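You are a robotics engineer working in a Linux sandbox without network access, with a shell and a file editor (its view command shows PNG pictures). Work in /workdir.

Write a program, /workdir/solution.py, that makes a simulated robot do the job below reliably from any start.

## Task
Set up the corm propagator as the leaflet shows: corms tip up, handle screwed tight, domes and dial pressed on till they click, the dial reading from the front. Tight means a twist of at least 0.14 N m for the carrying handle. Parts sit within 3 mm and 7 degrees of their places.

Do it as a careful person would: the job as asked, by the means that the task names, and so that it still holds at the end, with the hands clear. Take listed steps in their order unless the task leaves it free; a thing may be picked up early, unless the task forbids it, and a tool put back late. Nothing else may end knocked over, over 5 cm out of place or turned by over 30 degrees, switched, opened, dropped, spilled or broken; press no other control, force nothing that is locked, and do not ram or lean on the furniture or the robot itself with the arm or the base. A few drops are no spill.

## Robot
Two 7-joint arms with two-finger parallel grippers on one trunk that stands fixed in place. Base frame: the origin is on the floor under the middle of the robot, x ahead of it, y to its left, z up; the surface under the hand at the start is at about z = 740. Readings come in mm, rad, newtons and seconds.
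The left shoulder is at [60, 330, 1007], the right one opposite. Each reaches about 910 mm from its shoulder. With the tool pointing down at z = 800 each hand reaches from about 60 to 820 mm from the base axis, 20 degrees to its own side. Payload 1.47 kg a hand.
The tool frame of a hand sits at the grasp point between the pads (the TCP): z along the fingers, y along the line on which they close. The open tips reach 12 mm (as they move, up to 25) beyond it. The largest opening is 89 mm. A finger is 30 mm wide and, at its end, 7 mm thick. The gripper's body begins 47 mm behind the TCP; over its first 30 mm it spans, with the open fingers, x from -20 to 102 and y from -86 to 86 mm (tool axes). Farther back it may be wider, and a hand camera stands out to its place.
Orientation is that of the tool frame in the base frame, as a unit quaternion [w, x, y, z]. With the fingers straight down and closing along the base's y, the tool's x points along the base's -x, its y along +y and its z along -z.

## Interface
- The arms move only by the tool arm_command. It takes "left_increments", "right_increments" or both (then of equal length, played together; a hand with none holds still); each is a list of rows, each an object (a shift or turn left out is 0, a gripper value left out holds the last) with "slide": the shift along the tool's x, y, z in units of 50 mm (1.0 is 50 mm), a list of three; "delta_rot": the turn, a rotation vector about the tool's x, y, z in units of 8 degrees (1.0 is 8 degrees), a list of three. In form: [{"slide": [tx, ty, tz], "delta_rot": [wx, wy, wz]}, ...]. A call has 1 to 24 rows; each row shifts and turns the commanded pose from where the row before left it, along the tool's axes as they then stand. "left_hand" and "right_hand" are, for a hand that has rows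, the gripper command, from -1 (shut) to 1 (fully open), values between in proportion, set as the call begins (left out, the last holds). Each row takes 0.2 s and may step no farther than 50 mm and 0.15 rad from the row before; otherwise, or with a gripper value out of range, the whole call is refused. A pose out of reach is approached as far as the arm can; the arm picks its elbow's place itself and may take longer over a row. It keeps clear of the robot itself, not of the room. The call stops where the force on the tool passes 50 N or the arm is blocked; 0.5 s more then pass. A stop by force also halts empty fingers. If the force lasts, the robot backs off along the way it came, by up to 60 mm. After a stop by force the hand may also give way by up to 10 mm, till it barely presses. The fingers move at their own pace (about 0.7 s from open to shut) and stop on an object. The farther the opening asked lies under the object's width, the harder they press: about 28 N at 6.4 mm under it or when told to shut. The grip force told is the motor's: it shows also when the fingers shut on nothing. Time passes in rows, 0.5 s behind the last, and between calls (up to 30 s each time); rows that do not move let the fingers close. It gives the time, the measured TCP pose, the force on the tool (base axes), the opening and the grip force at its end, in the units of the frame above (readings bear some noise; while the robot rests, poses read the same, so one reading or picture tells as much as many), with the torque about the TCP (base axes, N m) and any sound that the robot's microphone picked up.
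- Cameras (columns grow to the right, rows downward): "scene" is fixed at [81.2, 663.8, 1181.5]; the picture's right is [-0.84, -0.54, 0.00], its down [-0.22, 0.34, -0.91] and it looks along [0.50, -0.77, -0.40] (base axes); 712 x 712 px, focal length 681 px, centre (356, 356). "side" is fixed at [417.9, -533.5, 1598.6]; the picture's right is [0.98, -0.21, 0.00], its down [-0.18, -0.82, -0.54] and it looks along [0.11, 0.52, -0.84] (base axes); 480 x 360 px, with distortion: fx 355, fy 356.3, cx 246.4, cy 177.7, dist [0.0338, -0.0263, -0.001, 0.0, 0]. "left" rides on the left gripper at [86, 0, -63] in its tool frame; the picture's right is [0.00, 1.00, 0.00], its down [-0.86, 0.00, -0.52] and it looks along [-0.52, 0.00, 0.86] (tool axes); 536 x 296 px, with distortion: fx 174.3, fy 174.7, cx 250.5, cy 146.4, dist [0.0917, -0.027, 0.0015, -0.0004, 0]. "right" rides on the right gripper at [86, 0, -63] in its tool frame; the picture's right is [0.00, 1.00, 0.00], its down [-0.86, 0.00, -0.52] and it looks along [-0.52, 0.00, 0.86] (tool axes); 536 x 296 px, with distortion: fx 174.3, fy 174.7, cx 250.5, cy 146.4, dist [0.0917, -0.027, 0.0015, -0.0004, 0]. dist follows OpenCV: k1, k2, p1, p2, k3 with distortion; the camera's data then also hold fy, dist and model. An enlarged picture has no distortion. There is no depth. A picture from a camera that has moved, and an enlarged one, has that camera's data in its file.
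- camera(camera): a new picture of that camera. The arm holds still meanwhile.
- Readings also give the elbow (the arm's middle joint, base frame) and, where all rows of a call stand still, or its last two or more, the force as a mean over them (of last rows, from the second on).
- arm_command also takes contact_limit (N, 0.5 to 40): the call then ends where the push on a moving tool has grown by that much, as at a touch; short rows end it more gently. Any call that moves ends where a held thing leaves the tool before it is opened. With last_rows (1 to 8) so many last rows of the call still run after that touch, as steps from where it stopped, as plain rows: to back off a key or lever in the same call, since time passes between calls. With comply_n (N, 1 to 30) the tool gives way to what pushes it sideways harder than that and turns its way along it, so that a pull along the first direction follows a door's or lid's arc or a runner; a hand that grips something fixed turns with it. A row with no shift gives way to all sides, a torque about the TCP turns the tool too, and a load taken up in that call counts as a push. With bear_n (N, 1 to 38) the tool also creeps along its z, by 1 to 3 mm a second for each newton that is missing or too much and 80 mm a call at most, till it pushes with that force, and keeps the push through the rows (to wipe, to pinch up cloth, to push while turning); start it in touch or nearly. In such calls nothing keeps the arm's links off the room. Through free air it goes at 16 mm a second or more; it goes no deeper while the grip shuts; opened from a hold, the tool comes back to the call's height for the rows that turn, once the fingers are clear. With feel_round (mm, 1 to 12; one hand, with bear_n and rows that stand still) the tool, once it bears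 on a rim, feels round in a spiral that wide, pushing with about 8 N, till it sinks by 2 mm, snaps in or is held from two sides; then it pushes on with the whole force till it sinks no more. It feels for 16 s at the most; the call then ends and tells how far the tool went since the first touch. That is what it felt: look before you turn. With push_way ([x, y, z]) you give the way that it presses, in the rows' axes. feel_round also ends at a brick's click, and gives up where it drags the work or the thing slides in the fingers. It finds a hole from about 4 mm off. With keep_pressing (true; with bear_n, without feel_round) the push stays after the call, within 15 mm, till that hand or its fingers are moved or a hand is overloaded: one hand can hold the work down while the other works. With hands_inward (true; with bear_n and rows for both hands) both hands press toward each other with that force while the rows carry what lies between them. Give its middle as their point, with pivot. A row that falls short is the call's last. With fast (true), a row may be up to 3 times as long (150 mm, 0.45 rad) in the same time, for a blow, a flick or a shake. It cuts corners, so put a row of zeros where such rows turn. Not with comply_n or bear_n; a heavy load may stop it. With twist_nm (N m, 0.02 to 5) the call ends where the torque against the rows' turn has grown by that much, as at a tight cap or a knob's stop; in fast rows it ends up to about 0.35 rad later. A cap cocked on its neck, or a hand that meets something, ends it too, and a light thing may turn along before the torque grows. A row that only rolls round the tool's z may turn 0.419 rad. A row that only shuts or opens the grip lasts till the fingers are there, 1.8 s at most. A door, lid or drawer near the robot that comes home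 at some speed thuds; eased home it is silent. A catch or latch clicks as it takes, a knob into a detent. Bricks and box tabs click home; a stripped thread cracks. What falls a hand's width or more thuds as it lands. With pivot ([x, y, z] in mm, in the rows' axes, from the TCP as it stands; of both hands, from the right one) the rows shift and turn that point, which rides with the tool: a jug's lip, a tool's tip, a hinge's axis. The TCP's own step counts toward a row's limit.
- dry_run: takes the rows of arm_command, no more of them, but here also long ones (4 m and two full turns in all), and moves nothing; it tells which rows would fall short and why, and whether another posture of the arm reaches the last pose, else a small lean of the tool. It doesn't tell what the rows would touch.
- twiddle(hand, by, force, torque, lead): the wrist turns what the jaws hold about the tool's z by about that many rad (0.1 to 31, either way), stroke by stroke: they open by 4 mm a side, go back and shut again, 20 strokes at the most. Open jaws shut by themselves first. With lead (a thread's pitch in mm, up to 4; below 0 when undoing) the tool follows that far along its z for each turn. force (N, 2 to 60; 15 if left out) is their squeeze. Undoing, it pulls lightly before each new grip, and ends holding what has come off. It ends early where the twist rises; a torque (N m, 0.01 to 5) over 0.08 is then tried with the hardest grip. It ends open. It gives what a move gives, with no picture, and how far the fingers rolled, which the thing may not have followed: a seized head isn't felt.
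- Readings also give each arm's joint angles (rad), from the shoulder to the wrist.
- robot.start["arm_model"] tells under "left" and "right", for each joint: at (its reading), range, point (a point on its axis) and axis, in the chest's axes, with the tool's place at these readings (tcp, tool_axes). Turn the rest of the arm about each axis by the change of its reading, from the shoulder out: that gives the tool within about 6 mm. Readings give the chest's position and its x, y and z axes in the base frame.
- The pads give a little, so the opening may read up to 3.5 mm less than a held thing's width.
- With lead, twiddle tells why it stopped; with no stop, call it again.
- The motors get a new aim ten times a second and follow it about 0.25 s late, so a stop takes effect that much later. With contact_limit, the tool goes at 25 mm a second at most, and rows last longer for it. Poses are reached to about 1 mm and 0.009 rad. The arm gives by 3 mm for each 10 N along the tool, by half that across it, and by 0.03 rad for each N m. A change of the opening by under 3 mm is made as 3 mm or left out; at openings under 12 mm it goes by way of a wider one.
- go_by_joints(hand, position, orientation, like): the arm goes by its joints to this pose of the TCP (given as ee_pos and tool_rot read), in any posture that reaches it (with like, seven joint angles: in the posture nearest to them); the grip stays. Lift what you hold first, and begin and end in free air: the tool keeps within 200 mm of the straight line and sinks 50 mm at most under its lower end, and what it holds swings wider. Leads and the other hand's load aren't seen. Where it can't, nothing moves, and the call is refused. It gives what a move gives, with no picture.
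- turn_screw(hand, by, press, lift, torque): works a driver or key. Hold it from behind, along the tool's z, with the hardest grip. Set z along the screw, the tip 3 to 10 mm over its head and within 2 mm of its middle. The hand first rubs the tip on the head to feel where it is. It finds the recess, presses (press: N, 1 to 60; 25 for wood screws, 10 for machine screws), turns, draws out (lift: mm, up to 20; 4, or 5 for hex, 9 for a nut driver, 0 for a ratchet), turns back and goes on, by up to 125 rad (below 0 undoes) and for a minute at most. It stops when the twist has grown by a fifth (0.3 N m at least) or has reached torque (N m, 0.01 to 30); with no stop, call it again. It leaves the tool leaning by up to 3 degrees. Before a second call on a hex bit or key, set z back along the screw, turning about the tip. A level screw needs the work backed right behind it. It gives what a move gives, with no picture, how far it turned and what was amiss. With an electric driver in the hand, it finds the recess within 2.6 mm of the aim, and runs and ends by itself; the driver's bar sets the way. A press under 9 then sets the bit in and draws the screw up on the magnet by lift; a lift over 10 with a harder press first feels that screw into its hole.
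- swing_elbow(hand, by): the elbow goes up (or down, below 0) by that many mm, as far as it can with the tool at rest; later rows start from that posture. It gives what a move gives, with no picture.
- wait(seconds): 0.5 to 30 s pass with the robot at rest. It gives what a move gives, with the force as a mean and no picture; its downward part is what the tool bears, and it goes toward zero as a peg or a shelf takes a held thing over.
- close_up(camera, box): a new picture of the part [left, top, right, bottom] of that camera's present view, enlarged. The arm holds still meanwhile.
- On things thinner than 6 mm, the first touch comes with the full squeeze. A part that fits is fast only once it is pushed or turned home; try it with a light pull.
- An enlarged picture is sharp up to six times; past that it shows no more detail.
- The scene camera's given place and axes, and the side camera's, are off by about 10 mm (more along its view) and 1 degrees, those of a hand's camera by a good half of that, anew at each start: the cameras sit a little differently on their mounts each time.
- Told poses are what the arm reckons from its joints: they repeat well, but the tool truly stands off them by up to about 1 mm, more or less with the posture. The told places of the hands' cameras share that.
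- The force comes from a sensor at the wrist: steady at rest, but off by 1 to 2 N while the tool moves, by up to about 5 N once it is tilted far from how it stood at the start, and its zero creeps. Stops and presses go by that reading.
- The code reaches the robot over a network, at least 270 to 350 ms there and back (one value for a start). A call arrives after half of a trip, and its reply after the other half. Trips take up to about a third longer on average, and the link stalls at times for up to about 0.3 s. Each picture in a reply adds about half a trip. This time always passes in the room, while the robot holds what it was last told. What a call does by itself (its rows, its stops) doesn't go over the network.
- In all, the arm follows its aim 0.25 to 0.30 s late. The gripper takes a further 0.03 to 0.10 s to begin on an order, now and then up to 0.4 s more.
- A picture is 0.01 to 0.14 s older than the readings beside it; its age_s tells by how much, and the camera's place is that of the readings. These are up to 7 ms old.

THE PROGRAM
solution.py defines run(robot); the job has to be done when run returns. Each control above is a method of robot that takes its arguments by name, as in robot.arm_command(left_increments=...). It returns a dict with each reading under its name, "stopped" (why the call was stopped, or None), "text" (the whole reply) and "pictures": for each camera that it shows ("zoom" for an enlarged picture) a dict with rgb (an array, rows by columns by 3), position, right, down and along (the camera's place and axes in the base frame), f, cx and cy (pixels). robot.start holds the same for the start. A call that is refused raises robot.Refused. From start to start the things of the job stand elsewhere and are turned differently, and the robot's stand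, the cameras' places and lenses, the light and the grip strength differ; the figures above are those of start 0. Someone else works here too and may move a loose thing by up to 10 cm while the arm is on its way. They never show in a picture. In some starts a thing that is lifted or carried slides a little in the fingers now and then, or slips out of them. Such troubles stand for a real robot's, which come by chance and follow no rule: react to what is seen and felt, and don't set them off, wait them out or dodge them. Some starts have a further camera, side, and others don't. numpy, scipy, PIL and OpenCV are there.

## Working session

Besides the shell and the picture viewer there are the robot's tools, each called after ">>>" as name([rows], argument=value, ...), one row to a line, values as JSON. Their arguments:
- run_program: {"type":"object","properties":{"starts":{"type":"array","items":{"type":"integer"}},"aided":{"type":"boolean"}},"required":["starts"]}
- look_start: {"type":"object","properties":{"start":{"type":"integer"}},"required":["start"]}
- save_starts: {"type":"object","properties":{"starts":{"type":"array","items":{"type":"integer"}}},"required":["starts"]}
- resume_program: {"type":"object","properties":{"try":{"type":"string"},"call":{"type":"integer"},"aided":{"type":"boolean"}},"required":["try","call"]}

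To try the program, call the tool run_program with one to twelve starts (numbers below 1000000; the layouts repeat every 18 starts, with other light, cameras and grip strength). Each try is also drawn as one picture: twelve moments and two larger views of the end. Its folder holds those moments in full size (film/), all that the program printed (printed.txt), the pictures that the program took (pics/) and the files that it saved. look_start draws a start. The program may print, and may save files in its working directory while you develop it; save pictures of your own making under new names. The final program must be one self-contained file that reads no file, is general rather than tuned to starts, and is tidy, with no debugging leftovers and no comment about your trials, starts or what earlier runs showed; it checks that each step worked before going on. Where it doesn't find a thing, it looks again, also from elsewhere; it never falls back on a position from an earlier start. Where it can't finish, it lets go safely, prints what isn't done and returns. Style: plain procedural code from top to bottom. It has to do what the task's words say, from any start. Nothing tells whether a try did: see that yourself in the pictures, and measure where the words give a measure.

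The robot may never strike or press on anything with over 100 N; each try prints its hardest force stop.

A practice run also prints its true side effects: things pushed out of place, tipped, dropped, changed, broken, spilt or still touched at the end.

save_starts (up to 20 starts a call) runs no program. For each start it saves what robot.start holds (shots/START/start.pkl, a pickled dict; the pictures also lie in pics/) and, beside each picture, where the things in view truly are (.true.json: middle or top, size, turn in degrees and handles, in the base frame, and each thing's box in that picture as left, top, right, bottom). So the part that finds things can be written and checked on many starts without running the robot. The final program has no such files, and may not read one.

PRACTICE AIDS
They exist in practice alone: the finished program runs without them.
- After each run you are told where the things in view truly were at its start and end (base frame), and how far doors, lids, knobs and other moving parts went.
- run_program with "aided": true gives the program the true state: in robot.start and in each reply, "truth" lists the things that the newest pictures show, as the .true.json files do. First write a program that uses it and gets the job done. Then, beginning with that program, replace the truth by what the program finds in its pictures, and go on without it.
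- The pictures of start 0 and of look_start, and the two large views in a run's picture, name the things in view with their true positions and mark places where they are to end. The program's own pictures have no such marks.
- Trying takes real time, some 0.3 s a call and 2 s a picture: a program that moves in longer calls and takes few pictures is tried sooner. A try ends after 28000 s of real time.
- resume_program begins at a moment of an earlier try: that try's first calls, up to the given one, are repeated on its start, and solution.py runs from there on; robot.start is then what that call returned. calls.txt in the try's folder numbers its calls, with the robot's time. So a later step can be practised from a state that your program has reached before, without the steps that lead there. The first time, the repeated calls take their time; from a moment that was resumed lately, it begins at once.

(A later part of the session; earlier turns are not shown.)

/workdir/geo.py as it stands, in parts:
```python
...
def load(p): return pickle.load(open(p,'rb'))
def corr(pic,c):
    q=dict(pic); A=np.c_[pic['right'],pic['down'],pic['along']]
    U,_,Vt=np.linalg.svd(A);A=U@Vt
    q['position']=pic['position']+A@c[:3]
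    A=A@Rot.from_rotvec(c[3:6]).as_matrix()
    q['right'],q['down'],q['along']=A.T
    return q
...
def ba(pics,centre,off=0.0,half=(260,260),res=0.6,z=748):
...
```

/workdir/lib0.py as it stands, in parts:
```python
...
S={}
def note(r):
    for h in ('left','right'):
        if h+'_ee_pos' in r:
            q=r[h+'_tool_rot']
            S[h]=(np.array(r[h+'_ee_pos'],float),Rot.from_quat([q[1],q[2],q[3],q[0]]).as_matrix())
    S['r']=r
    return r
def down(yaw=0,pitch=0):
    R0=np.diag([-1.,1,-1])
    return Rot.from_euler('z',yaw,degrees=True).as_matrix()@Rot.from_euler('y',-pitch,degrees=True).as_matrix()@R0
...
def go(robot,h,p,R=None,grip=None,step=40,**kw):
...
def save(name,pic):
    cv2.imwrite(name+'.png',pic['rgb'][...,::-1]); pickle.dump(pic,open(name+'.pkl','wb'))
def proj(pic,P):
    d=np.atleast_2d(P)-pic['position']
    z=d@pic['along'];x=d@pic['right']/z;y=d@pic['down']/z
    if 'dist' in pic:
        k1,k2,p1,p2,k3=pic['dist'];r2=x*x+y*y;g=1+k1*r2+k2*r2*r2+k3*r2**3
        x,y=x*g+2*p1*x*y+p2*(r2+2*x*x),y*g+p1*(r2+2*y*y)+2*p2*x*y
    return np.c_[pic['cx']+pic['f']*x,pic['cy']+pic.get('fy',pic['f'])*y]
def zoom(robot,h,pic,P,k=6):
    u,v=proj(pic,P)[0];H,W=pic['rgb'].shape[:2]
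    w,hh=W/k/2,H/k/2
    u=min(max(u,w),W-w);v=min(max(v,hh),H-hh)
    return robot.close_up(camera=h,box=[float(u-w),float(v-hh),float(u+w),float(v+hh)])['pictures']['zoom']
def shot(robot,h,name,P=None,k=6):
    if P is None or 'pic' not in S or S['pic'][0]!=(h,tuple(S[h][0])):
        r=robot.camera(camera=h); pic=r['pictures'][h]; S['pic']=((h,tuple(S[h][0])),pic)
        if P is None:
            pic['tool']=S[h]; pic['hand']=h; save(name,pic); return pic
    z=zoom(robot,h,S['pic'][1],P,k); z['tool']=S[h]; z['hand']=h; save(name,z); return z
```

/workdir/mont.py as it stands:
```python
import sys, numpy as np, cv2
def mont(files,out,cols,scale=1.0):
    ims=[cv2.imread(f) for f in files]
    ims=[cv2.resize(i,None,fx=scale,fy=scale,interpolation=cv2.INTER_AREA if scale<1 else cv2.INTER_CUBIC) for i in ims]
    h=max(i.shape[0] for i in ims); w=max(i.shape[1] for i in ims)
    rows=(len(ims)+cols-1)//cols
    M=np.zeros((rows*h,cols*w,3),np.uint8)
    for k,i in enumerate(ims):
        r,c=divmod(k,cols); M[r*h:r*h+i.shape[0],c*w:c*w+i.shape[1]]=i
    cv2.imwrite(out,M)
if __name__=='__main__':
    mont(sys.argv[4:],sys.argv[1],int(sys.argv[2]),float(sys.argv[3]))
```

View /workdir/v/a.png

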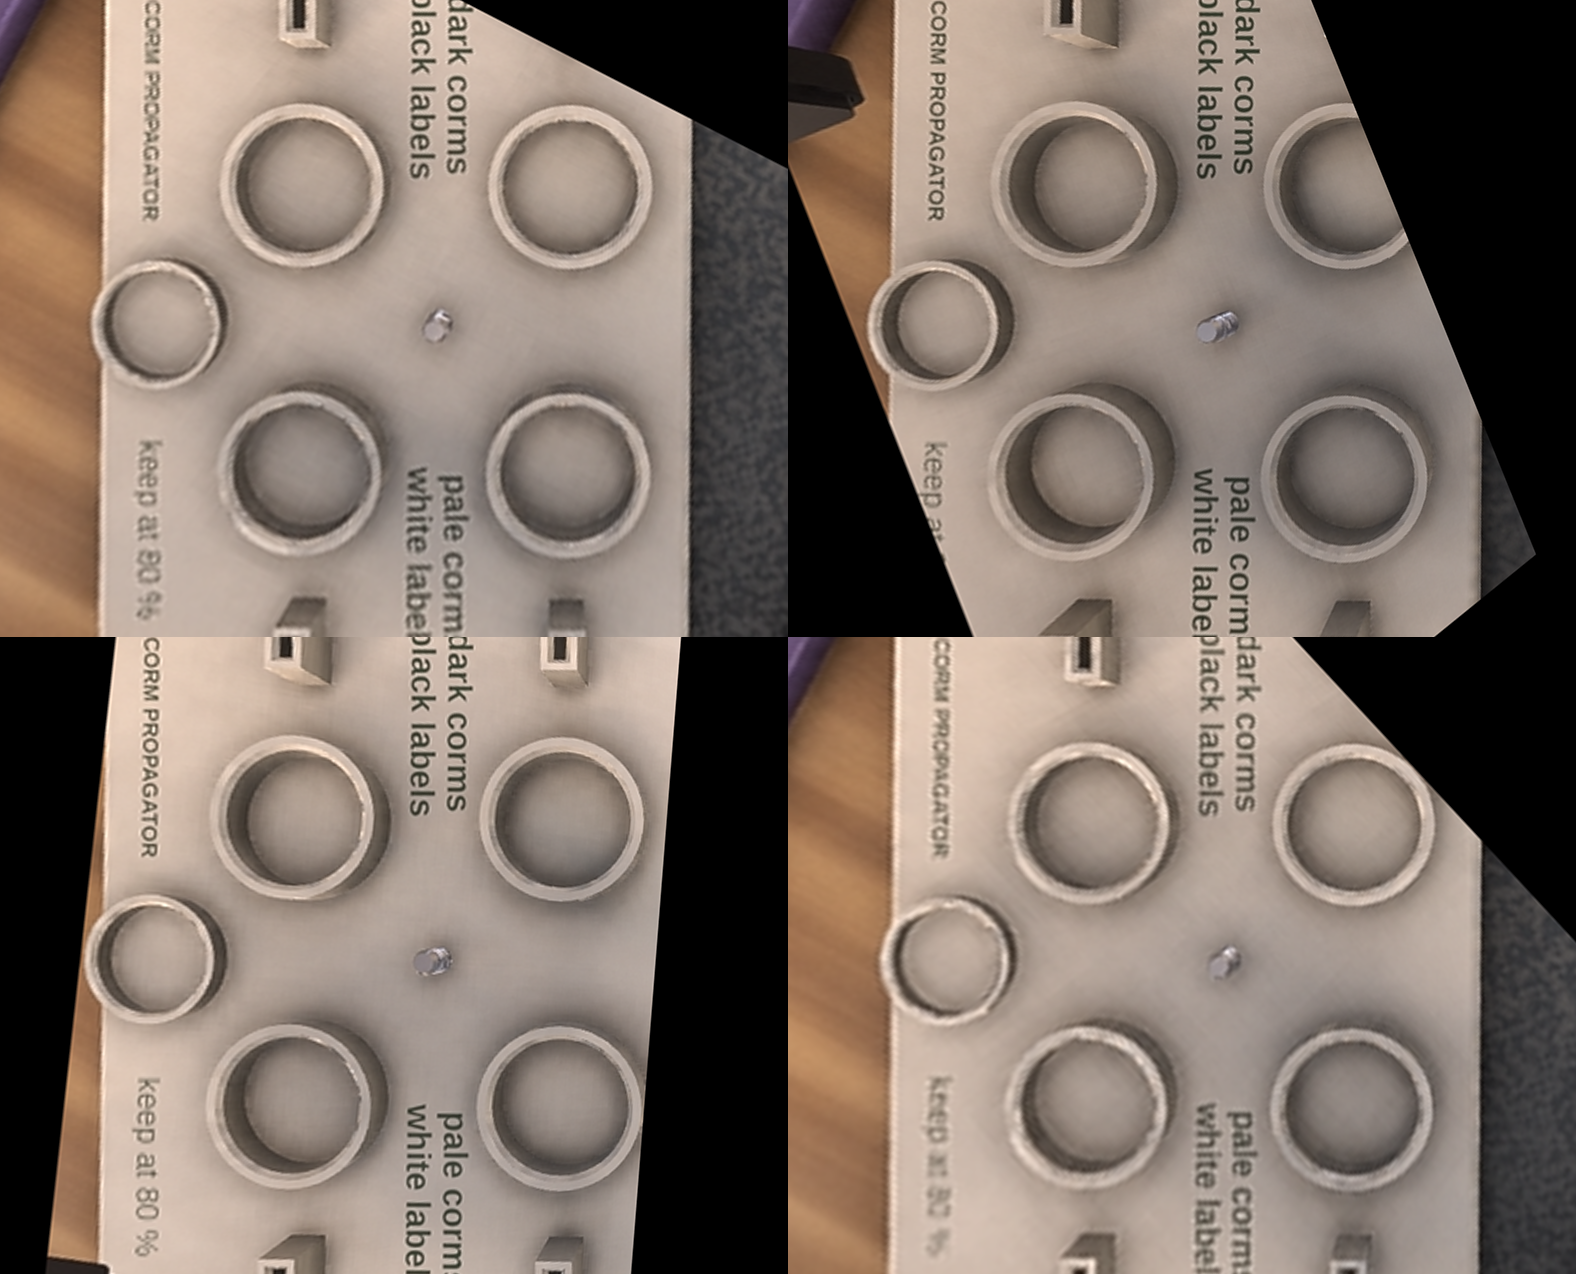

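```bash
cd /workdir; cat lib0.py > solution.py; cat >> solution.py <<'E'
import time
def st(h,tag=''):
    r=S['r'];print(tag,r['time_s'],r[h+'_ee_pos'],r[h+'_tool_rot'],r[h+'_joint angles'],r[h+'_ft_force'],r[h+'_finger_gap'],r['stopped'])
def run(robot):
    note(robot.start); t0=time.time()
    r=go(robot,'right',[420,-330,980],down(-20))
    r=go(robot,'left',[420,250,900],down(57)); st('left','a')
    for i in range(3):
        note(robot.arm_command(left_increments=[{}])); st('left','zero')
    note(robot.wait(seconds=1)); st('left','wait')
    for i in range(4):
        note(robot.arm_command(left_increments=[{'slide':[0,0,0.01]}])); st('left','dz .5')
    for i in range(4):
        note(robot.arm_command(left_increments=[{'slide':[0.01,0,0]}])); st('left','dx .5')
    for i in range(4):
        note(robot.arm_command(left_increments=[{'slide':[0.8*(-1)**i,0,0]}])); st('left','dx 40')
    for i in range(4):
        note(robot.arm_command(left_increments=[{'slide':[0.8*(-1)**i,0,0]},{},{}])); st('left','dx 40 z')
    print('real',time.time()-t0)
    sc=robot.start['pictures']['scene']
    go(robot,'left',[420,250,1080],down(40))
    def sz(name):
        z=zoom(robot,'scene',sc,S['left'][0]+[0,0,80],1.7); z['tool']=S['left']; z['gap']=S['r']['left_finger_gap']; save(name,z)
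    sz('G0')
    go(robot,'left',[420,250,1080],down(130)); sz('G1')
    go(robot,'left',[420,250,1080],down(130),grip=0); note(robot.wait(seconds=1)); st('left'); sz('G2')
    go(robot,'left',[420,250,1080],down(130),grip=-1); note(robot.wait(seconds=1));sz('G3')
    print('real',time.time()-t0)
    n=0
    for p,yaw,pitch in [([600,0,900],0,0),([560,0,900],50,0),([540,0,900],110,0),([540,-20,920],170,0),([520,-20,920],240,0),([600,0,930],10,20),([560,20,900],150,-20)]:
        r=go(robot,'left',p,down(yaw,pitch),grip=1); st('left',n)
        shot(robot,'left',f'A{n}',[578,-25,756],1.7)
        n+=1
    go(robot,'left',[540,230,870],down(10,0)); st('left')
    shot(robot,'left','C0',[578,227,765],3)
    shot(robot,'left','C1',[486,220,765],2.5)
    go(robot,'left',[480,230,810],down(10,25)); st('left')
    shot(robot,'left','C2',[578,227,765],4)
    shot(robot,'left','C3',[486,220,765],2.5)
    print('real',time.time()-t0)
    n=0
    for p,yaw,pitch in [([470,-330,950],-10,0),([520,-310,950],-70,0),([520,-310,950],-130,0),([520,-330,950],-200,0),([560,-320,950],-20,15)]:
        r=go(robot,'right',p,down(yaw,pitch),grip=1); st('right',n)
        shot(robot,'right',f'D{n}',[520,-330,780],2)
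        shot(robot,'right',f'E{n}',[480,-380,790],4)
        shot(robot,'right',f'F{n}',[520,-270,770],5)
        n+=1
    print('real',time.time()-t0)
E
```

```text
(no output)
```

>>> run_program(starts=[0], aided=true)

```text
start 0: the program ran to its end; ended at 108 s after 86 calls; force stops 0; side effects: none; picture: runs/005_start0/film.png
truly, at the start (base frame, mm): propagator base middle [578.0, -25.0, 756.0], turned 28.0 degrees; green cup middle [578.0, 317.0, 762.0], turned -90.0 degrees; dark corm middle [487.0, 350.0, 761.0], turned -90.0 degrees; black corm label middle [460.0, -235.0, 769.0], turned -90.0 degrees; green cup middle [578.0, 227.0, 762.0], turned -90.0 degrees; pale corm middle [486.0, 298.0, 761.0], turned -90.0 degrees; white corm label middle [503.0, -235.0, 769.0], turned -90.0 degrees; green cup middle [661.0, 316.0, 762.0], turned -90.0 degrees; dark corm middle [486.0, 194.0, 761.0], turned -90.0 degrees; black corm label middle [460.0, -300.0, 769.0], turned -90.0 degrees; green cup middle [684.0, 238.0, 762.0], turned -108.0 degrees; pale corm middle [486.0, 246.0, 761.0], turned -90.0 degrees; white corm label middle [503.0, -300.0, 769.0], turned -90.0 degrees; clear dome middle [577.0, -265.0, 770.0], turned -90.0 degrees; clear dome middle [577.0, -355.0, 770.0], turned -90.0 degrees; clear dome middle [675.0, -248.0, 770.0], turned -169.0 degrees
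truly, at the end (base frame, mm): propagator base middle [578.0, -25.0, 756.0], turned 28.0 degrees; green cup middle [578.0, 317.0, 762.0], turned -90.0 degrees; dark corm middle [487.0, 350.0, 761.0], turned -90.0 degrees; black corm label middle [460.0, -235.0, 769.0], turned -90.0 degrees; green cup middle [578.0, 227.0, 762.0], turned -90.0 degrees; pale corm middle [486.0, 298.0, 761.0], turned -90.0 degrees; white corm label middle [503.0, -235.0, 769.0], turned -90.0 degrees; green cup middle [661.0, 316.0, 762.0], turned -90.0 degrees; dark corm middle [486.0, 194.0, 761.0], turned -90.0 degrees; black corm label middle [460.0, -300.0, 769.0], turned -90.0 degrees; green cup middle [684.0, 238.0, 762.0], turned -108.0 degrees; pale corm middle [486.0, 246.0, 761.0], turned -90.0 degrees; white corm label middle [503.0, -300.0, 769.0], turned -90.0 degrees; clear dome middle [577.0, -265.0, 770.0], turned -90.0 degrees; clear dome middle [577.0, -355.0, 770.0], turned -90.0 degrees; clear dome middle [675.0, -248.0, 770.0], turned -169.0 degrees
3, -0.243, 2.512, -0.079, 0.88, -1.862] [-0.4, -0.1, 0.1] 88.8 None
dx 40 z 27.8 [397.1, 215.0, 897.8] [0.0, -0.476, 0.879, 0.001] [0.51, -0.293, -0.176, 2.548, -0.066, 0.883, -1.766] [-0.1, 0.2, 0.2] 88.8 None
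dx 40 z 29.4 [419.0, 248.8, 897.2] [0.0, -0.476, 0.879, 0.001] [0.468, -0.253, -0.241, 2.512, -0.079, 0.88, -1.864] [-0.3, -0.1, 0.3] 88.8 None
real 8.947589874267578
 39.3 [420.4, 250.3, 1080.3] [0.001, 0.906, -0.423, 0.0] [0.257, -0.37, -0.033, 2.082, -0.009, 1.429, -0.646] [0.3, -0.3, -0.1] 44.5 None
real 15.963806629180908
0 48.3 [601.2, -0.2, 900.1] [-0.001, -0.002, 1.0, 0.0] [0.447, 0.628, 0.143, 1.361, -0.091, 1.161, -2.539] [-0.2, 0.3, 0.4] 88.8 None
1 51.7 [559.5, 0.6, 900.0] [0.001, -0.423, 0.906, -0.002] [0.562, 0.487, 0.024, 1.581, -0.012, 1.072, -1.676] [-0.3, -0.3, 0.1] 88.8 None
2 55.3 [539.9, -0.8, 900.7] [0.0, 0.82, -0.573, -0.001] [0.735, 0.44, -0.157, 1.653, 0.075, 1.056, -0.665] [-0.2, 0.0, 0.4] 88.8 None
3 59.0 [539.6, -19.8, 919.4] [0.0, 0.996, -0.088, 0.0] [0.864, 0.471, -0.291, 1.569, 0.145, 1.122, 0.365] [-0.5, 0.4, 0.3] 88.8 None
4 62.8 [519.6, -20.2, 920.3] [0.001, 0.866, 0.499, -0.001] [1.066, 0.445, -0.503, 1.648, 0.236, 1.11, 1.545] [0.1, 0.2, 0.4] 88.8 None
5 68.9 [594.4, -0.8, 928.7] [0.166, 0.003, 0.986, 0.017] [1.56, 1.564, -1.895, 1.632, 1.536, 1.56, 3.058] [0.1, -0.2, 0.4] 88.8 None
6 72.0 [594.9, -1.5, 928.6] [0.166, 0.003, 0.986, 0.017] [1.559, 1.564, -1.895, 1.628, 1.536, 1.559, 3.06] [0.1, -0.4, 0.6] 88.8 None
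 75.3 [539.3, 229.7, 869.9] [-0.001, -0.086, 0.996, -0.004] [1.393, 1.485, -1.803, 1.993, 1.401, 1.751, 2.688] [-0.2, -0.3, 0.3] 88.8 None
 78.7 [480.3, 231.1, 810.7] [0.215, -0.086, 0.972, 0.022] [1.965, 1.716, -1.587, 2.567, 1.81, 1.299, 2.71] [-0.1, -0.5, 0.5] 88.8 None
real 33.08409786224365
0 81.6 [470.6, -330.5, 950.2] [-0.001, 0.088, 0.996, 0.002] [0.888, -0.267, -0.838, 2.274, -0.222, 1.059, -2.787] [-0.2, -0.1, 0.0] 88.8 None
1 86.3 [519.2, -308.8, 949.9] [0.0, 0.573, 0.82, -0.001] [0.813, -0.019, -0.764, 2.107, -0.014, 1.051, -1.864] [-0.3, -0.1, 0.2] 88.8 None
2 90.9 [520.3, -310.3, 950.1] [0.0, 0.906, 0.423, -0.001] [0.766, -0.014, -0.721, 2.103, -0.012, 1.049, -0.824] [-0.2, -0.2, 0.1] 88.8 None
3 95.8 [519.2, -329.8, 950.1] [-0.001, 0.985, -0.174, 0.0] [0.696, -0.021, -0.693, 2.11, -0.014, 1.049, 0.361] [-0.1, 0.0, -0.1] 88.8 None
4 105.2 [560.3, -321.5, 950.1] [0.128, 0.175, 0.976, -0.024] [-1.576, -0.721, 1.429, 2.155, 0.812, 0.969, 2.967] [0.1, 0.2, 0.0] 88.8 None
real 47.76371693611145
```

```bash
cd /workdir; R=runs/005_start0; cat $R/printed.txt | cut -c1-220; python3 mont.py v/a.png 4 0.6 $R/G?.png; python3 mont.py v/b.png 3 1 $R/{C0,C1,C2,C3,D0,E0,F0,E1,F1,E2,F2,E3,F3,E4,F4}.png;python3 -c "
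import cv2; cv2.imwrite('v/b.png',cv2.imread('v/b.png')[::-1,::-1])"
```

```text
a 4.5 [419.6, 250.2, 899.8] [0.0, -0.477, 0.879, 0.001] [0.475, -0.257, -0.251, 2.505, -0.082, 0.888, -1.864] [-0.2, -0.1, 0.2] 88.8 None
zero 5.6 [419.6, 250.0, 900.1] [0.0, -0.476, 0.879, 0.001] [0.475, -0.257, -0.25, 2.505, -0.082, 0.888, -1.864] [-0.2, -0.1, 0.2] 88.8 None
zero 6.8 [419.6, 250.0, 900.0] [0.0, -0.476, 0.879, 0.001] [0.475, -0.257, -0.25, 2.505, -0.082, 0.888, -1.864] [-0.2, -0.2, 0.1] 88.8 None
zero 7.9 [419.6, 250.0, 900.0] [0.0, -0.476, 0.879, 0.001] [0.475, -0.257, -0.25, 2.505, -0.082, 0.888, -1.864] [-0.2, -0.1, 0.1] 88.8 None
wait 9.8 [419.6, 250.0, 900.0] [0.0, -0.476, 0.879, 0.001] [0.475, -0.257, -0.25, 2.505, -0.082, 0.888, -1.864] [-0.2, -0.1, 0.2] 88.8 None
dz .5 10.9 [419.7, 250.0, 899.1] [0.0, -0.476, 0.879, 0.001] [0.475, -0.255, -0.251, 2.506, -0.082, 0.885, -1.864] [-0.5, 0.3, 0.0] 88.8 None
dz .5 12.0 [419.7, 250.0, 899.2] [0.0, -0.476, 0.879, 0.001] [0.475, -0.255, -0.251, 2.506, -0.082, 0.885, -1.864] [-0.4, 0.4, 0.1] 88.8 None
dz .5 13.1 [419.6, 250.0, 898.0] [0.0, -0.476, 0.879, 0.001] [0.475, -0.253, -0.251, 2.508, -0.082, 0.881, -1.864] [-0.1, 0.3, 0.3] 88.8 None
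dz .5 14.2 [419.7, 250.0, 898.1] [0.0, -0.476, 0.879, 0.001] [0.475, -0.253, -0.251, 2.508, -0.082, 0.881, -1.864] [-0.1, 0.1, 0.3] 88.8 None
dx .5 15.4 [419.7, 250.0, 898.1] [0.0, -0.476, 0.879, 0.001] [0.475, -0.253, -0.251, 2.508, -0.082, 0.881, -1.864] [0.0, 0.1, 0.2] 88.8 None
dx .5 16.5 [419.7, 250.0, 898.1] [0.0, -0.476, 0.879, 0.001] [0.475, -0.253, -0.251, 2.508, -0.082, 0.881, -1.864] [-0.1, 0.2, 0.3] 88.8 None
dx .5 17.7 [419.1, 248.4, 897.1] [0.0, -0.476, 0.879, 0.001] [0.476, -0.251, -0.248, 2.51, -0.08, 0.878, -1.862] [-0.2, 0.0, 0.2] 88.8 None
dx .5 18.8 [419.2, 248.5, 897.2] [0.0, -0.476, 0.879, 0.001] [0.476, -0.251, -0.25, 2.51, -0.08, 0.878, -1.862] [-0.4, 0.0, 0.3] 88.8 None
dx 40 19.9 [396.6, 214.5, 897.5] [0.001, -0.476, 0.879, 0.0] [0.515, -0.295, -0.18, 2.552, -0.07, 0.881, -1.761] [-0.1, -0.4, 0.3] 88.8 None
dx 40 21.0 [419.0, 248.6, 896.9] [-0.001, -0.476, 0.879, 0.0] [0.475, -0.251, -0.248, 2.51, -0.079, 0.88, -1.864] [0.2, 0.0, 0.4] 88.8 None
dx 40 22.2 [396.9, 214.7, 897.9] [0.001, -0.476, 0.879, 0.0] [0.513, -0.295, -0.178, 2.55, -0.07, 0.883, -1.763] [0.2, 0.1, 0.1] 88.8 None
dx 40 23.3 [418.7, 248.8, 897.1] [-0.001, -0.476, 0.879, 0.0] [0.473, -0.253, -0.246, 2.51, -0.079, 0.88, -1.866] [0.0, 0.3, 0.3] 88.8 None
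dx 40 z 24.8 [397.1, 215.3, 897.5] [0.0, -0.476, 0.879, 0.001] [0.511, -0.293, -0.18, 2.55, -0.068, 0.883, -1.766] [-0.1, -0.1, 0.2] 88.8 None
dx 40 z 26.3 [418.9, 248.5, 897.2] [0.0, -0.476, 0.879, 0.001] [0.471, -0.253, -0.243, 2.512, -0.079, 0.88, -1.862] [-0.4, -0.1, 0.1] 88.8 None
dx 40 z 27.8 [397.1, 215.0, 897.8] [0.0, -0.476, 0.879, 0.001] [0.51, -0.293, -0.176, 2.548, -0.066, 0.883, -1.766] [-0.1, 0.2, 0.2] 88.8 None
dx 40 z 29.4 [419.0, 248.8, 897.2] [0.0, -0.476, 0.879, 0.001] [0.468, -0.253, -0.241, 2.512, -0.079, 0.88, -1.864] [-0.3, -0.1, 0.3] 88.8 None
real 8.947589874267578
 39.3 [420.4, 250.3, 1080.3] [0.001, 0.906, -0.423, 0.0] [0.257, -0.37, -0.033, 2.082, -0.009, 1.429, -0.646] [0.3, -0.3, -0.1] 44.5 None
real 15.963806629180908
0 48.3 [601.2, -0.2, 900.1] [-0.001, -0.002, 1.0, 0.0] [0.447, 0.628, 0.143, 1.361, -0.091, 1.161, -2.539] [-0.2, 0.3, 0.4] 88.8 None
1 51.7 [559.5, 0.6, 900.0] [0.001, -0.423, 0.906, -0.002] [0.562, 0.487, 0.024, 1.581, -0.012, 1.072, -1.676] [-0.3, -0.3, 0.1] 88.8 None
2 55.3 [539.9, -0.8, 900.7] [0.0, 0.82, -0.573, -0.001] [0.735, 0.44, -0.157, 1.653, 0.075, 1.056, -0.665] [-0.2, 0.0, 0.4] 88.8 None
3 59.0 [539.6, -19.8, 919.4] [0.0, 0.996, -0.088, 0.0] [0.864, 0.471, -0.291, 1.569, 0.145, 1.122, 0.365] [-0.5, 0.4, 0.3] 88.8 None
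4 62.8 [519.6, -20.2, 920.3] [0.001, 0.866, 0.499, -0.001] [1.066, 0.445, -0.503, 1.648, 0.236, 1.11, 1.545] [0.1, 0.2, 0.4] 88.8 None
5 68.9 [594.4, -0.8, 928.7] [0.166, 0.003, 0.986, 0.017] [1.56, 1.564, -1.895, 1.632, 1.536, 1.56, 3.058] [0.1, -0.2, 0.4] 88.8 None
6 72.0 [594.9, -1.5, 928.6] [0.166, 0.003, 0.986, 0.017] [1.559, 1.564, -1.895, 1.628, 1.536, 1.559, 3.06] [0.1, -0.4, 0.6] 88.8 None
 75.3 [539.3, 229.7, 869.9] [-0.001, -0.086, 0.996, -0.004] [1.393, 1.485, -1.803, 1.993, 1.401, 1.751, 2.688] [-0.2, -0.3, 0.3] 88.8 None
 78.7 [480.3, 231.1, 810.7] [0.215, -0.086, 0.972, 0.022] [1.965, 1.716, -1.587, 2.567, 1.81, 1.299, 2.71] [-0.1, -0.5, 0.5] 88.8 None
real 33.08409786224365
0 81.6 [470.6, -330.5, 950.2] [-0.001, 0.088, 0.996, 0.002] [0.888, -0.267, -0.838, 2.274, -0.222, 1.059, -2.787] [-0.2, -0.1, 0.0] 88.8 None
1 86.3 [519.2, -308.8, 949.9] [0.0, 0.573, 0.82, -0.001] [0.813, -0.019, -0.764, 2.107, -0.014, 1.051, -1.864] [-0.3, -0.1, 0.2] 88.8 None
2 90.9 [520.3, -310.3, 950.1] [0.0, 0.906, 0.423, -0.001] [0.766, -0.014, -0.721, 2.103, -0.012, 1.049, -0.824] [-0.2, -0.2, 0.1] 88.8 None
3 95.8 [519.2, -329.8, 950.1] [-0.001, 0.985, -0.174, 0.0] [0.696, -0.021, -0.693, 2.11, -0.014, 1.049, 0.361] [-0.1, 0.0, -0.1] 88.8 None
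4 105.2 [560.3, -321.5, 950.1] [0.128, 0.175, 0.976, -0.024] [-1.576, -0.721, 1.429, 2.155, 0.812, 0.969, 2.967] [0.1, 0.2, 0.0] 88.8 None
real 47.76371693611145
```

View /workdir/v/a.png

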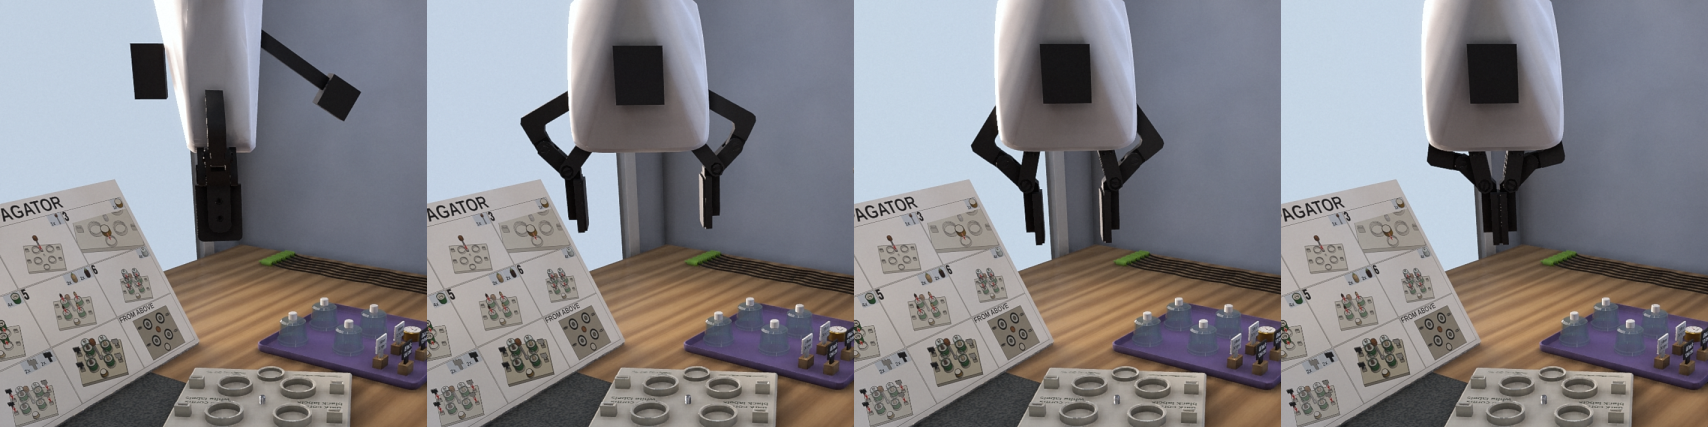

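View /workdir/v/b.png

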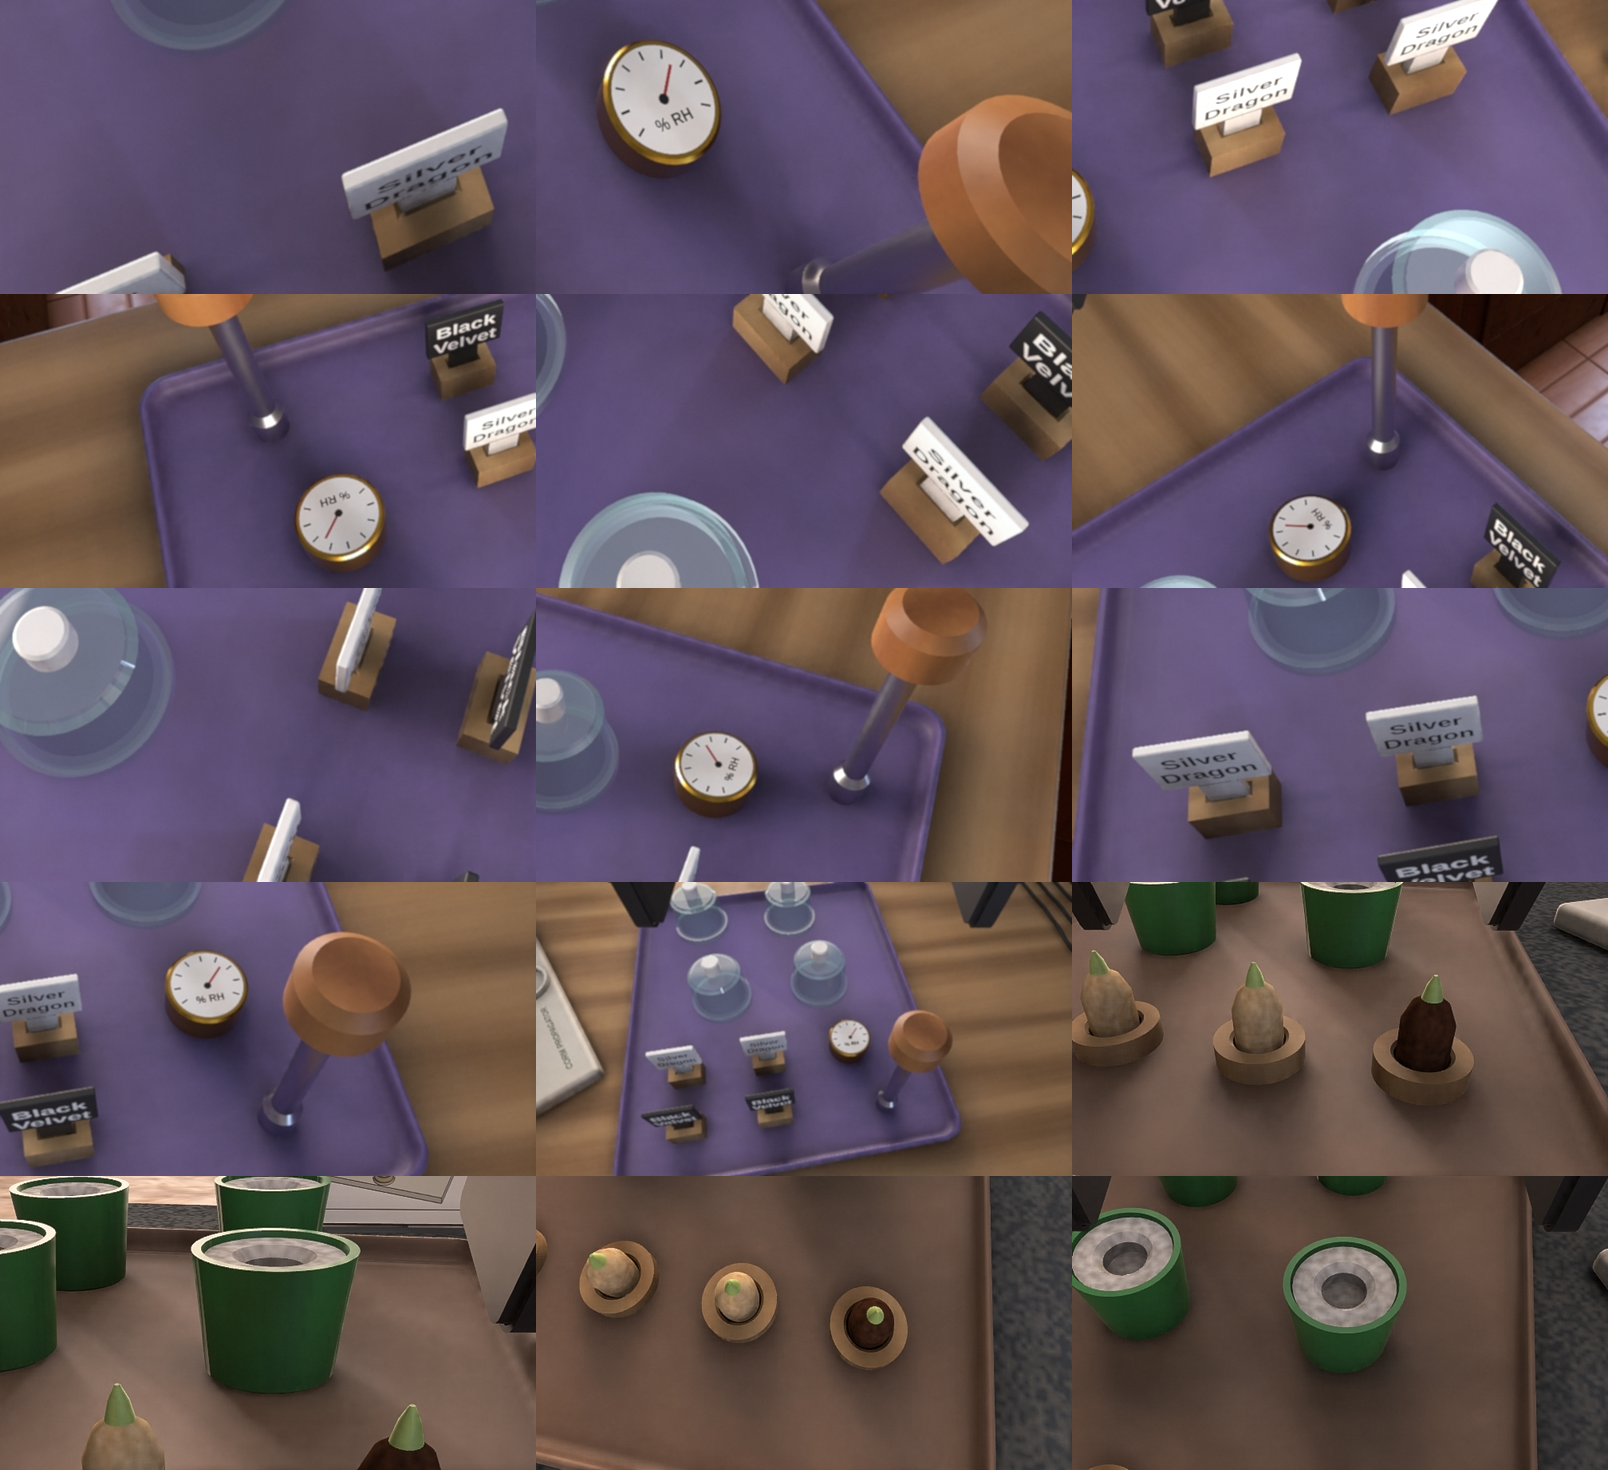

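```bash
cd /workdir; cat >> geo.py <<'E'
def plane(pic,o,ex,ey,xr,yr,res,grid=10):
    a=np.arange(xr[0],xr[1],res);b=np.arange(yr[1],yr[0],-res);X,Y=np.meshgrid(a,b)
    P=np.array(o)+X.reshape(-1,1)*ex+Y.reshape(-1,1)*ey
    uv=proj(pic,P).astype(np.float32).reshape(*X.shape,2)
    im=np.ascontiguousarray(cv2.remap(pic['rgb'],uv[...,0],uv[...,1],cv2.INTER_CUBIC)[...,::-1])
    g=im.copy()
    for x in np.arange(np.ceil(xr[0]/grid)*grid,xr[1],grid):
        u=int(round((x-xr[0])/res));cv2.line(g,(u,0),(u,im.shape[0]),(0,255,255) if x else (0,0,255),1)
    for y in np.arange(np.ceil(yr[0]/grid)*grid,yr[1],grid):
        v=int(round((yr[1]-y)/res));cv2.line(g,(0,v),(im.shape[1],v),(0,255,255) if y else (0,0,255),1)
    im=cv2.addWeighted(im,.7,g,.3,0)
    for x in np.arange(np.ceil(xr[0]/grid/2)*grid*2,xr[1],grid*2): cv2.putText(im,f'{x:.0f}',(int((x-xr[0])/res)-8,12),0,.4,(0,0,255),1)
    for y in np.arange(np.ceil(yr[0]/grid/2)*grid*2,yr[1],grid*2): cv2.putText(im,f'{y:.0f}',(0,int((yr[1]-y)/res)+4),0,.4,(0,0,255),1)
    return im
E
python3 - <<'E'
from geo import *
R='runs/005_start0/'
ims=[]
for i in range(4):
    p=load(R+f'G{i}.pkl');t,M=p['tool']
    p['rgb']=(255*(p['rgb']/255.)**0.6).astype(np.uint8)
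    ims.append(plane(p,t,M[:,0] if i==0 else M[:,1],-M[:,2],(-110,110),(-50,150),0.3))
cv2.imwrite('v/a.png',np.vstack([np.hstack(ims[:2]),np.hstack(ims[2:])]))
pics=[load(R+f'A{i}.pkl') for i in range(7)]
c,P=ba(pics,[578,-25]);np.save('c0L.npy',c)
h,e=np.histogram(P[:,2],np.arange(735,765,1));print(dict(zip(e.tolist(),h.tolist())))
pics=[load(R+f'D{i}.pkl') for i in range(5)]
c,P=ba(pics,[520,-330]);np.save('c0R.npy',c)
h,e=np.histogram(P[:,2],np.arange(735,765,1));print(dict(zip(e.tolist(),h.tolist())))
E
```

```text
6216 median res 0.10761883204720044 [-1.79 -2.62 -4.85] [ 0.568  0.725 -0.29 ]
{735: 0, 736: 6, 737: 11, 738: 31, 739: 97, 740: 232, 741: 1670, 742: 1518, 743: 480, 744: 50, 745: 21, 746: 8, 747: 6, 748: 3, 749: 9, 750: 0, 751: 4, 752: 4, 753: 10, 754: 8, 755: 38, 756: 115, 757: 544, 758: 978, 759: 153, 760: 21, 761: 5, 762: 7, 763: 5}
150 median res 0.16097301155369975 [ 1.23 -3.67 -2.86] [ 0.286 -0.012  0.119]
{735: 0, 736: 1, 737: 0, 738: 0, 739: 1, 740: 1, 741: 1, 742: 0, 743: 0, 744: 2, 745: 0, 746: 0, 747: 2, 748: 0, 749: 0, 750: 1, 751: 1, 752: 0, 753: 3, 754: 3, 755: 5, 756: 1, 757: 1, 758: 3, 759: 8, 760: 3, 761: 3, 762: 13, 763: 70}
```

View /workdir/v/a.png

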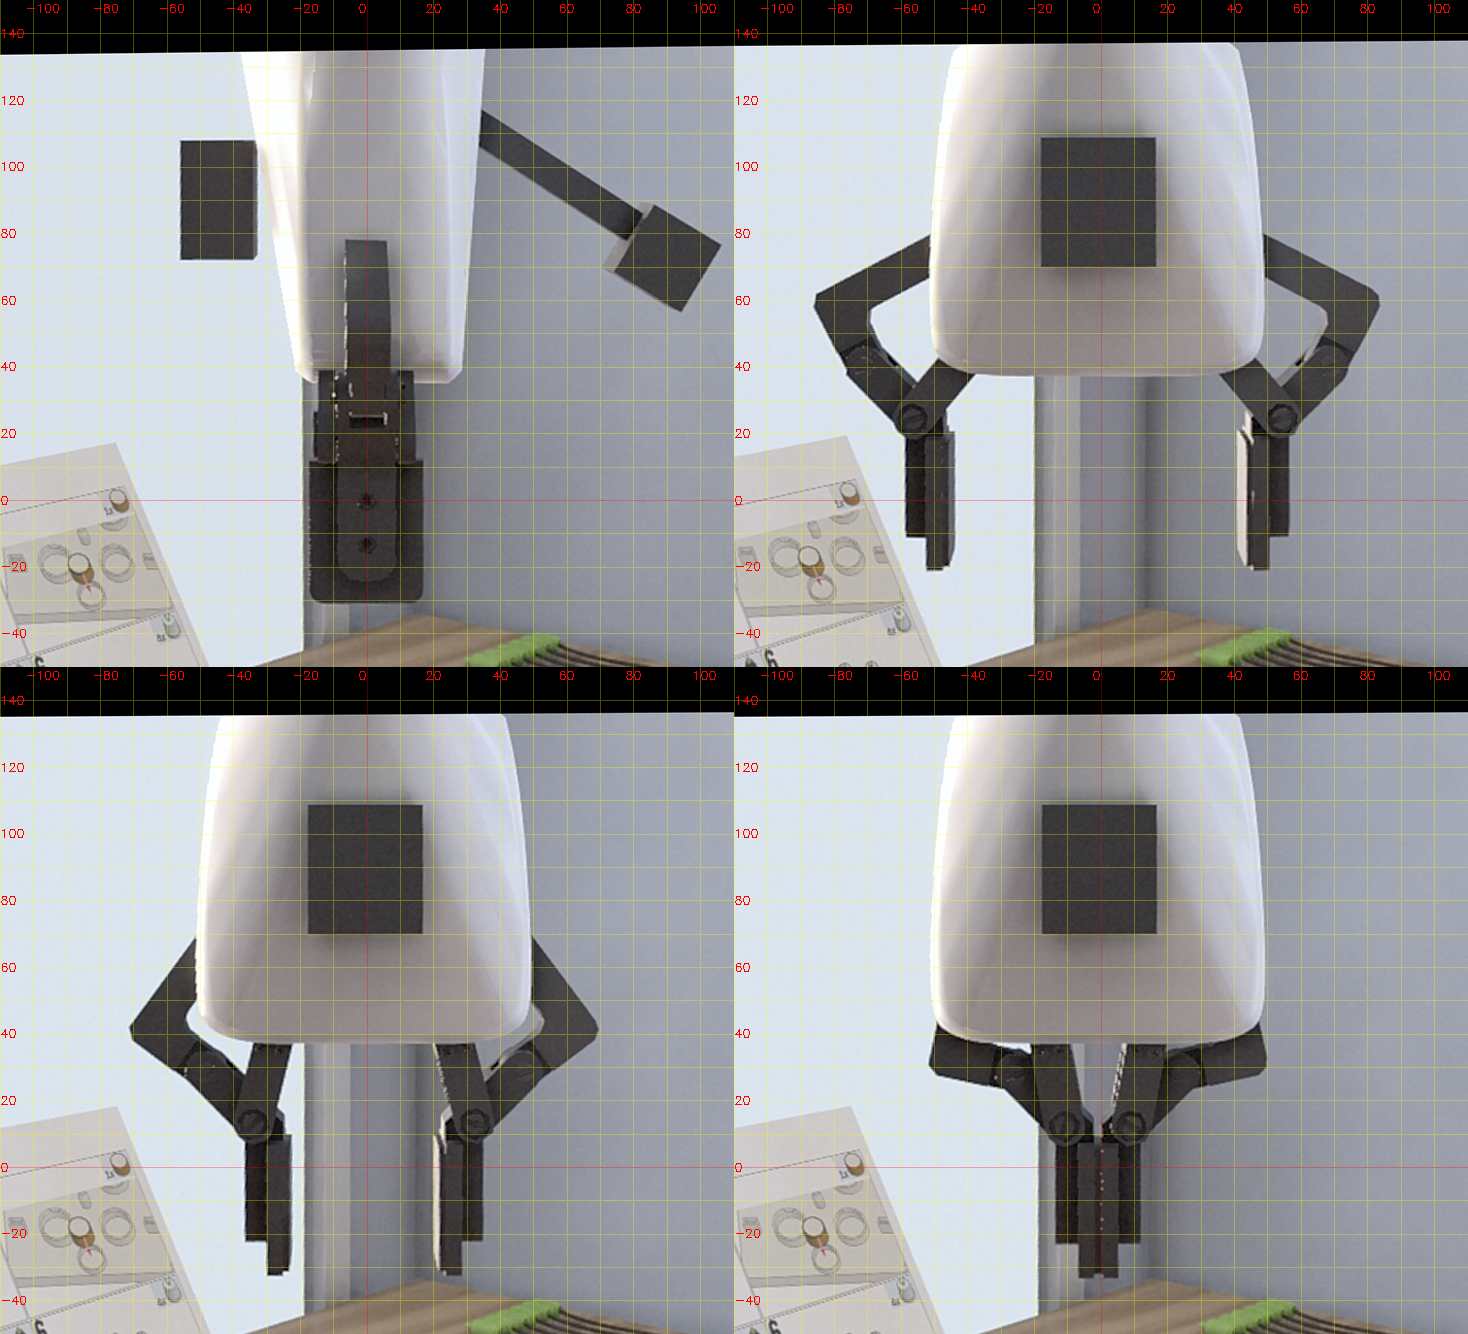

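```bash
cd /workdir; python3 - <<'E'
from geo import *
R='runs/005_start0/'
cL=np.load('c0L.npy');cR=np.load('c0R.npy')
def side(p,c,o,xr,yr,res,g=5):
    p=corr(p,c);d=np.array(o)-p['position'];d[2]=0;d/=np.linalg.norm(d)
    return plane(p,o,np.array([d[1],-d[0],0]),np.array([0,0,1.]),xr,yr,res,g)
a=side(load(R+'C2.pkl'),cL,[578,227,744],(-30,30),(-10,60),0.125)
b=side(load(R+'C3.pkl'),cL,[486,246,744],(-30,30),(-10,60),0.125)
p=corr(load(R+'C0.pkl'),cL)
c=plane(p,[578,227,781.5],np.array([0,-1.,0]),np.array([1.,0,0]),(-30,30),(-35,35),0.125,5)
p=corr(load(R+'D0.pkl'),cR)
d=plane(p,[480,-380,763],np.array([0,-1.,0]),np.array([1.,0,0]),(-90,90),(-80,60),0.25,10)
p=corr(load(R+'D2.pkl'),cR)
e=plane(p,[480,-380,763],np.array([0,-1.,0]),np.array([1.,0,0]),(-90,90),(-80,60),0.25,10)
cv2.imwrite('v/a.png',np.vstack([np.hstack([a,b,c]),np.hstack([d,e])]))
E
```

```text
(no output)
```

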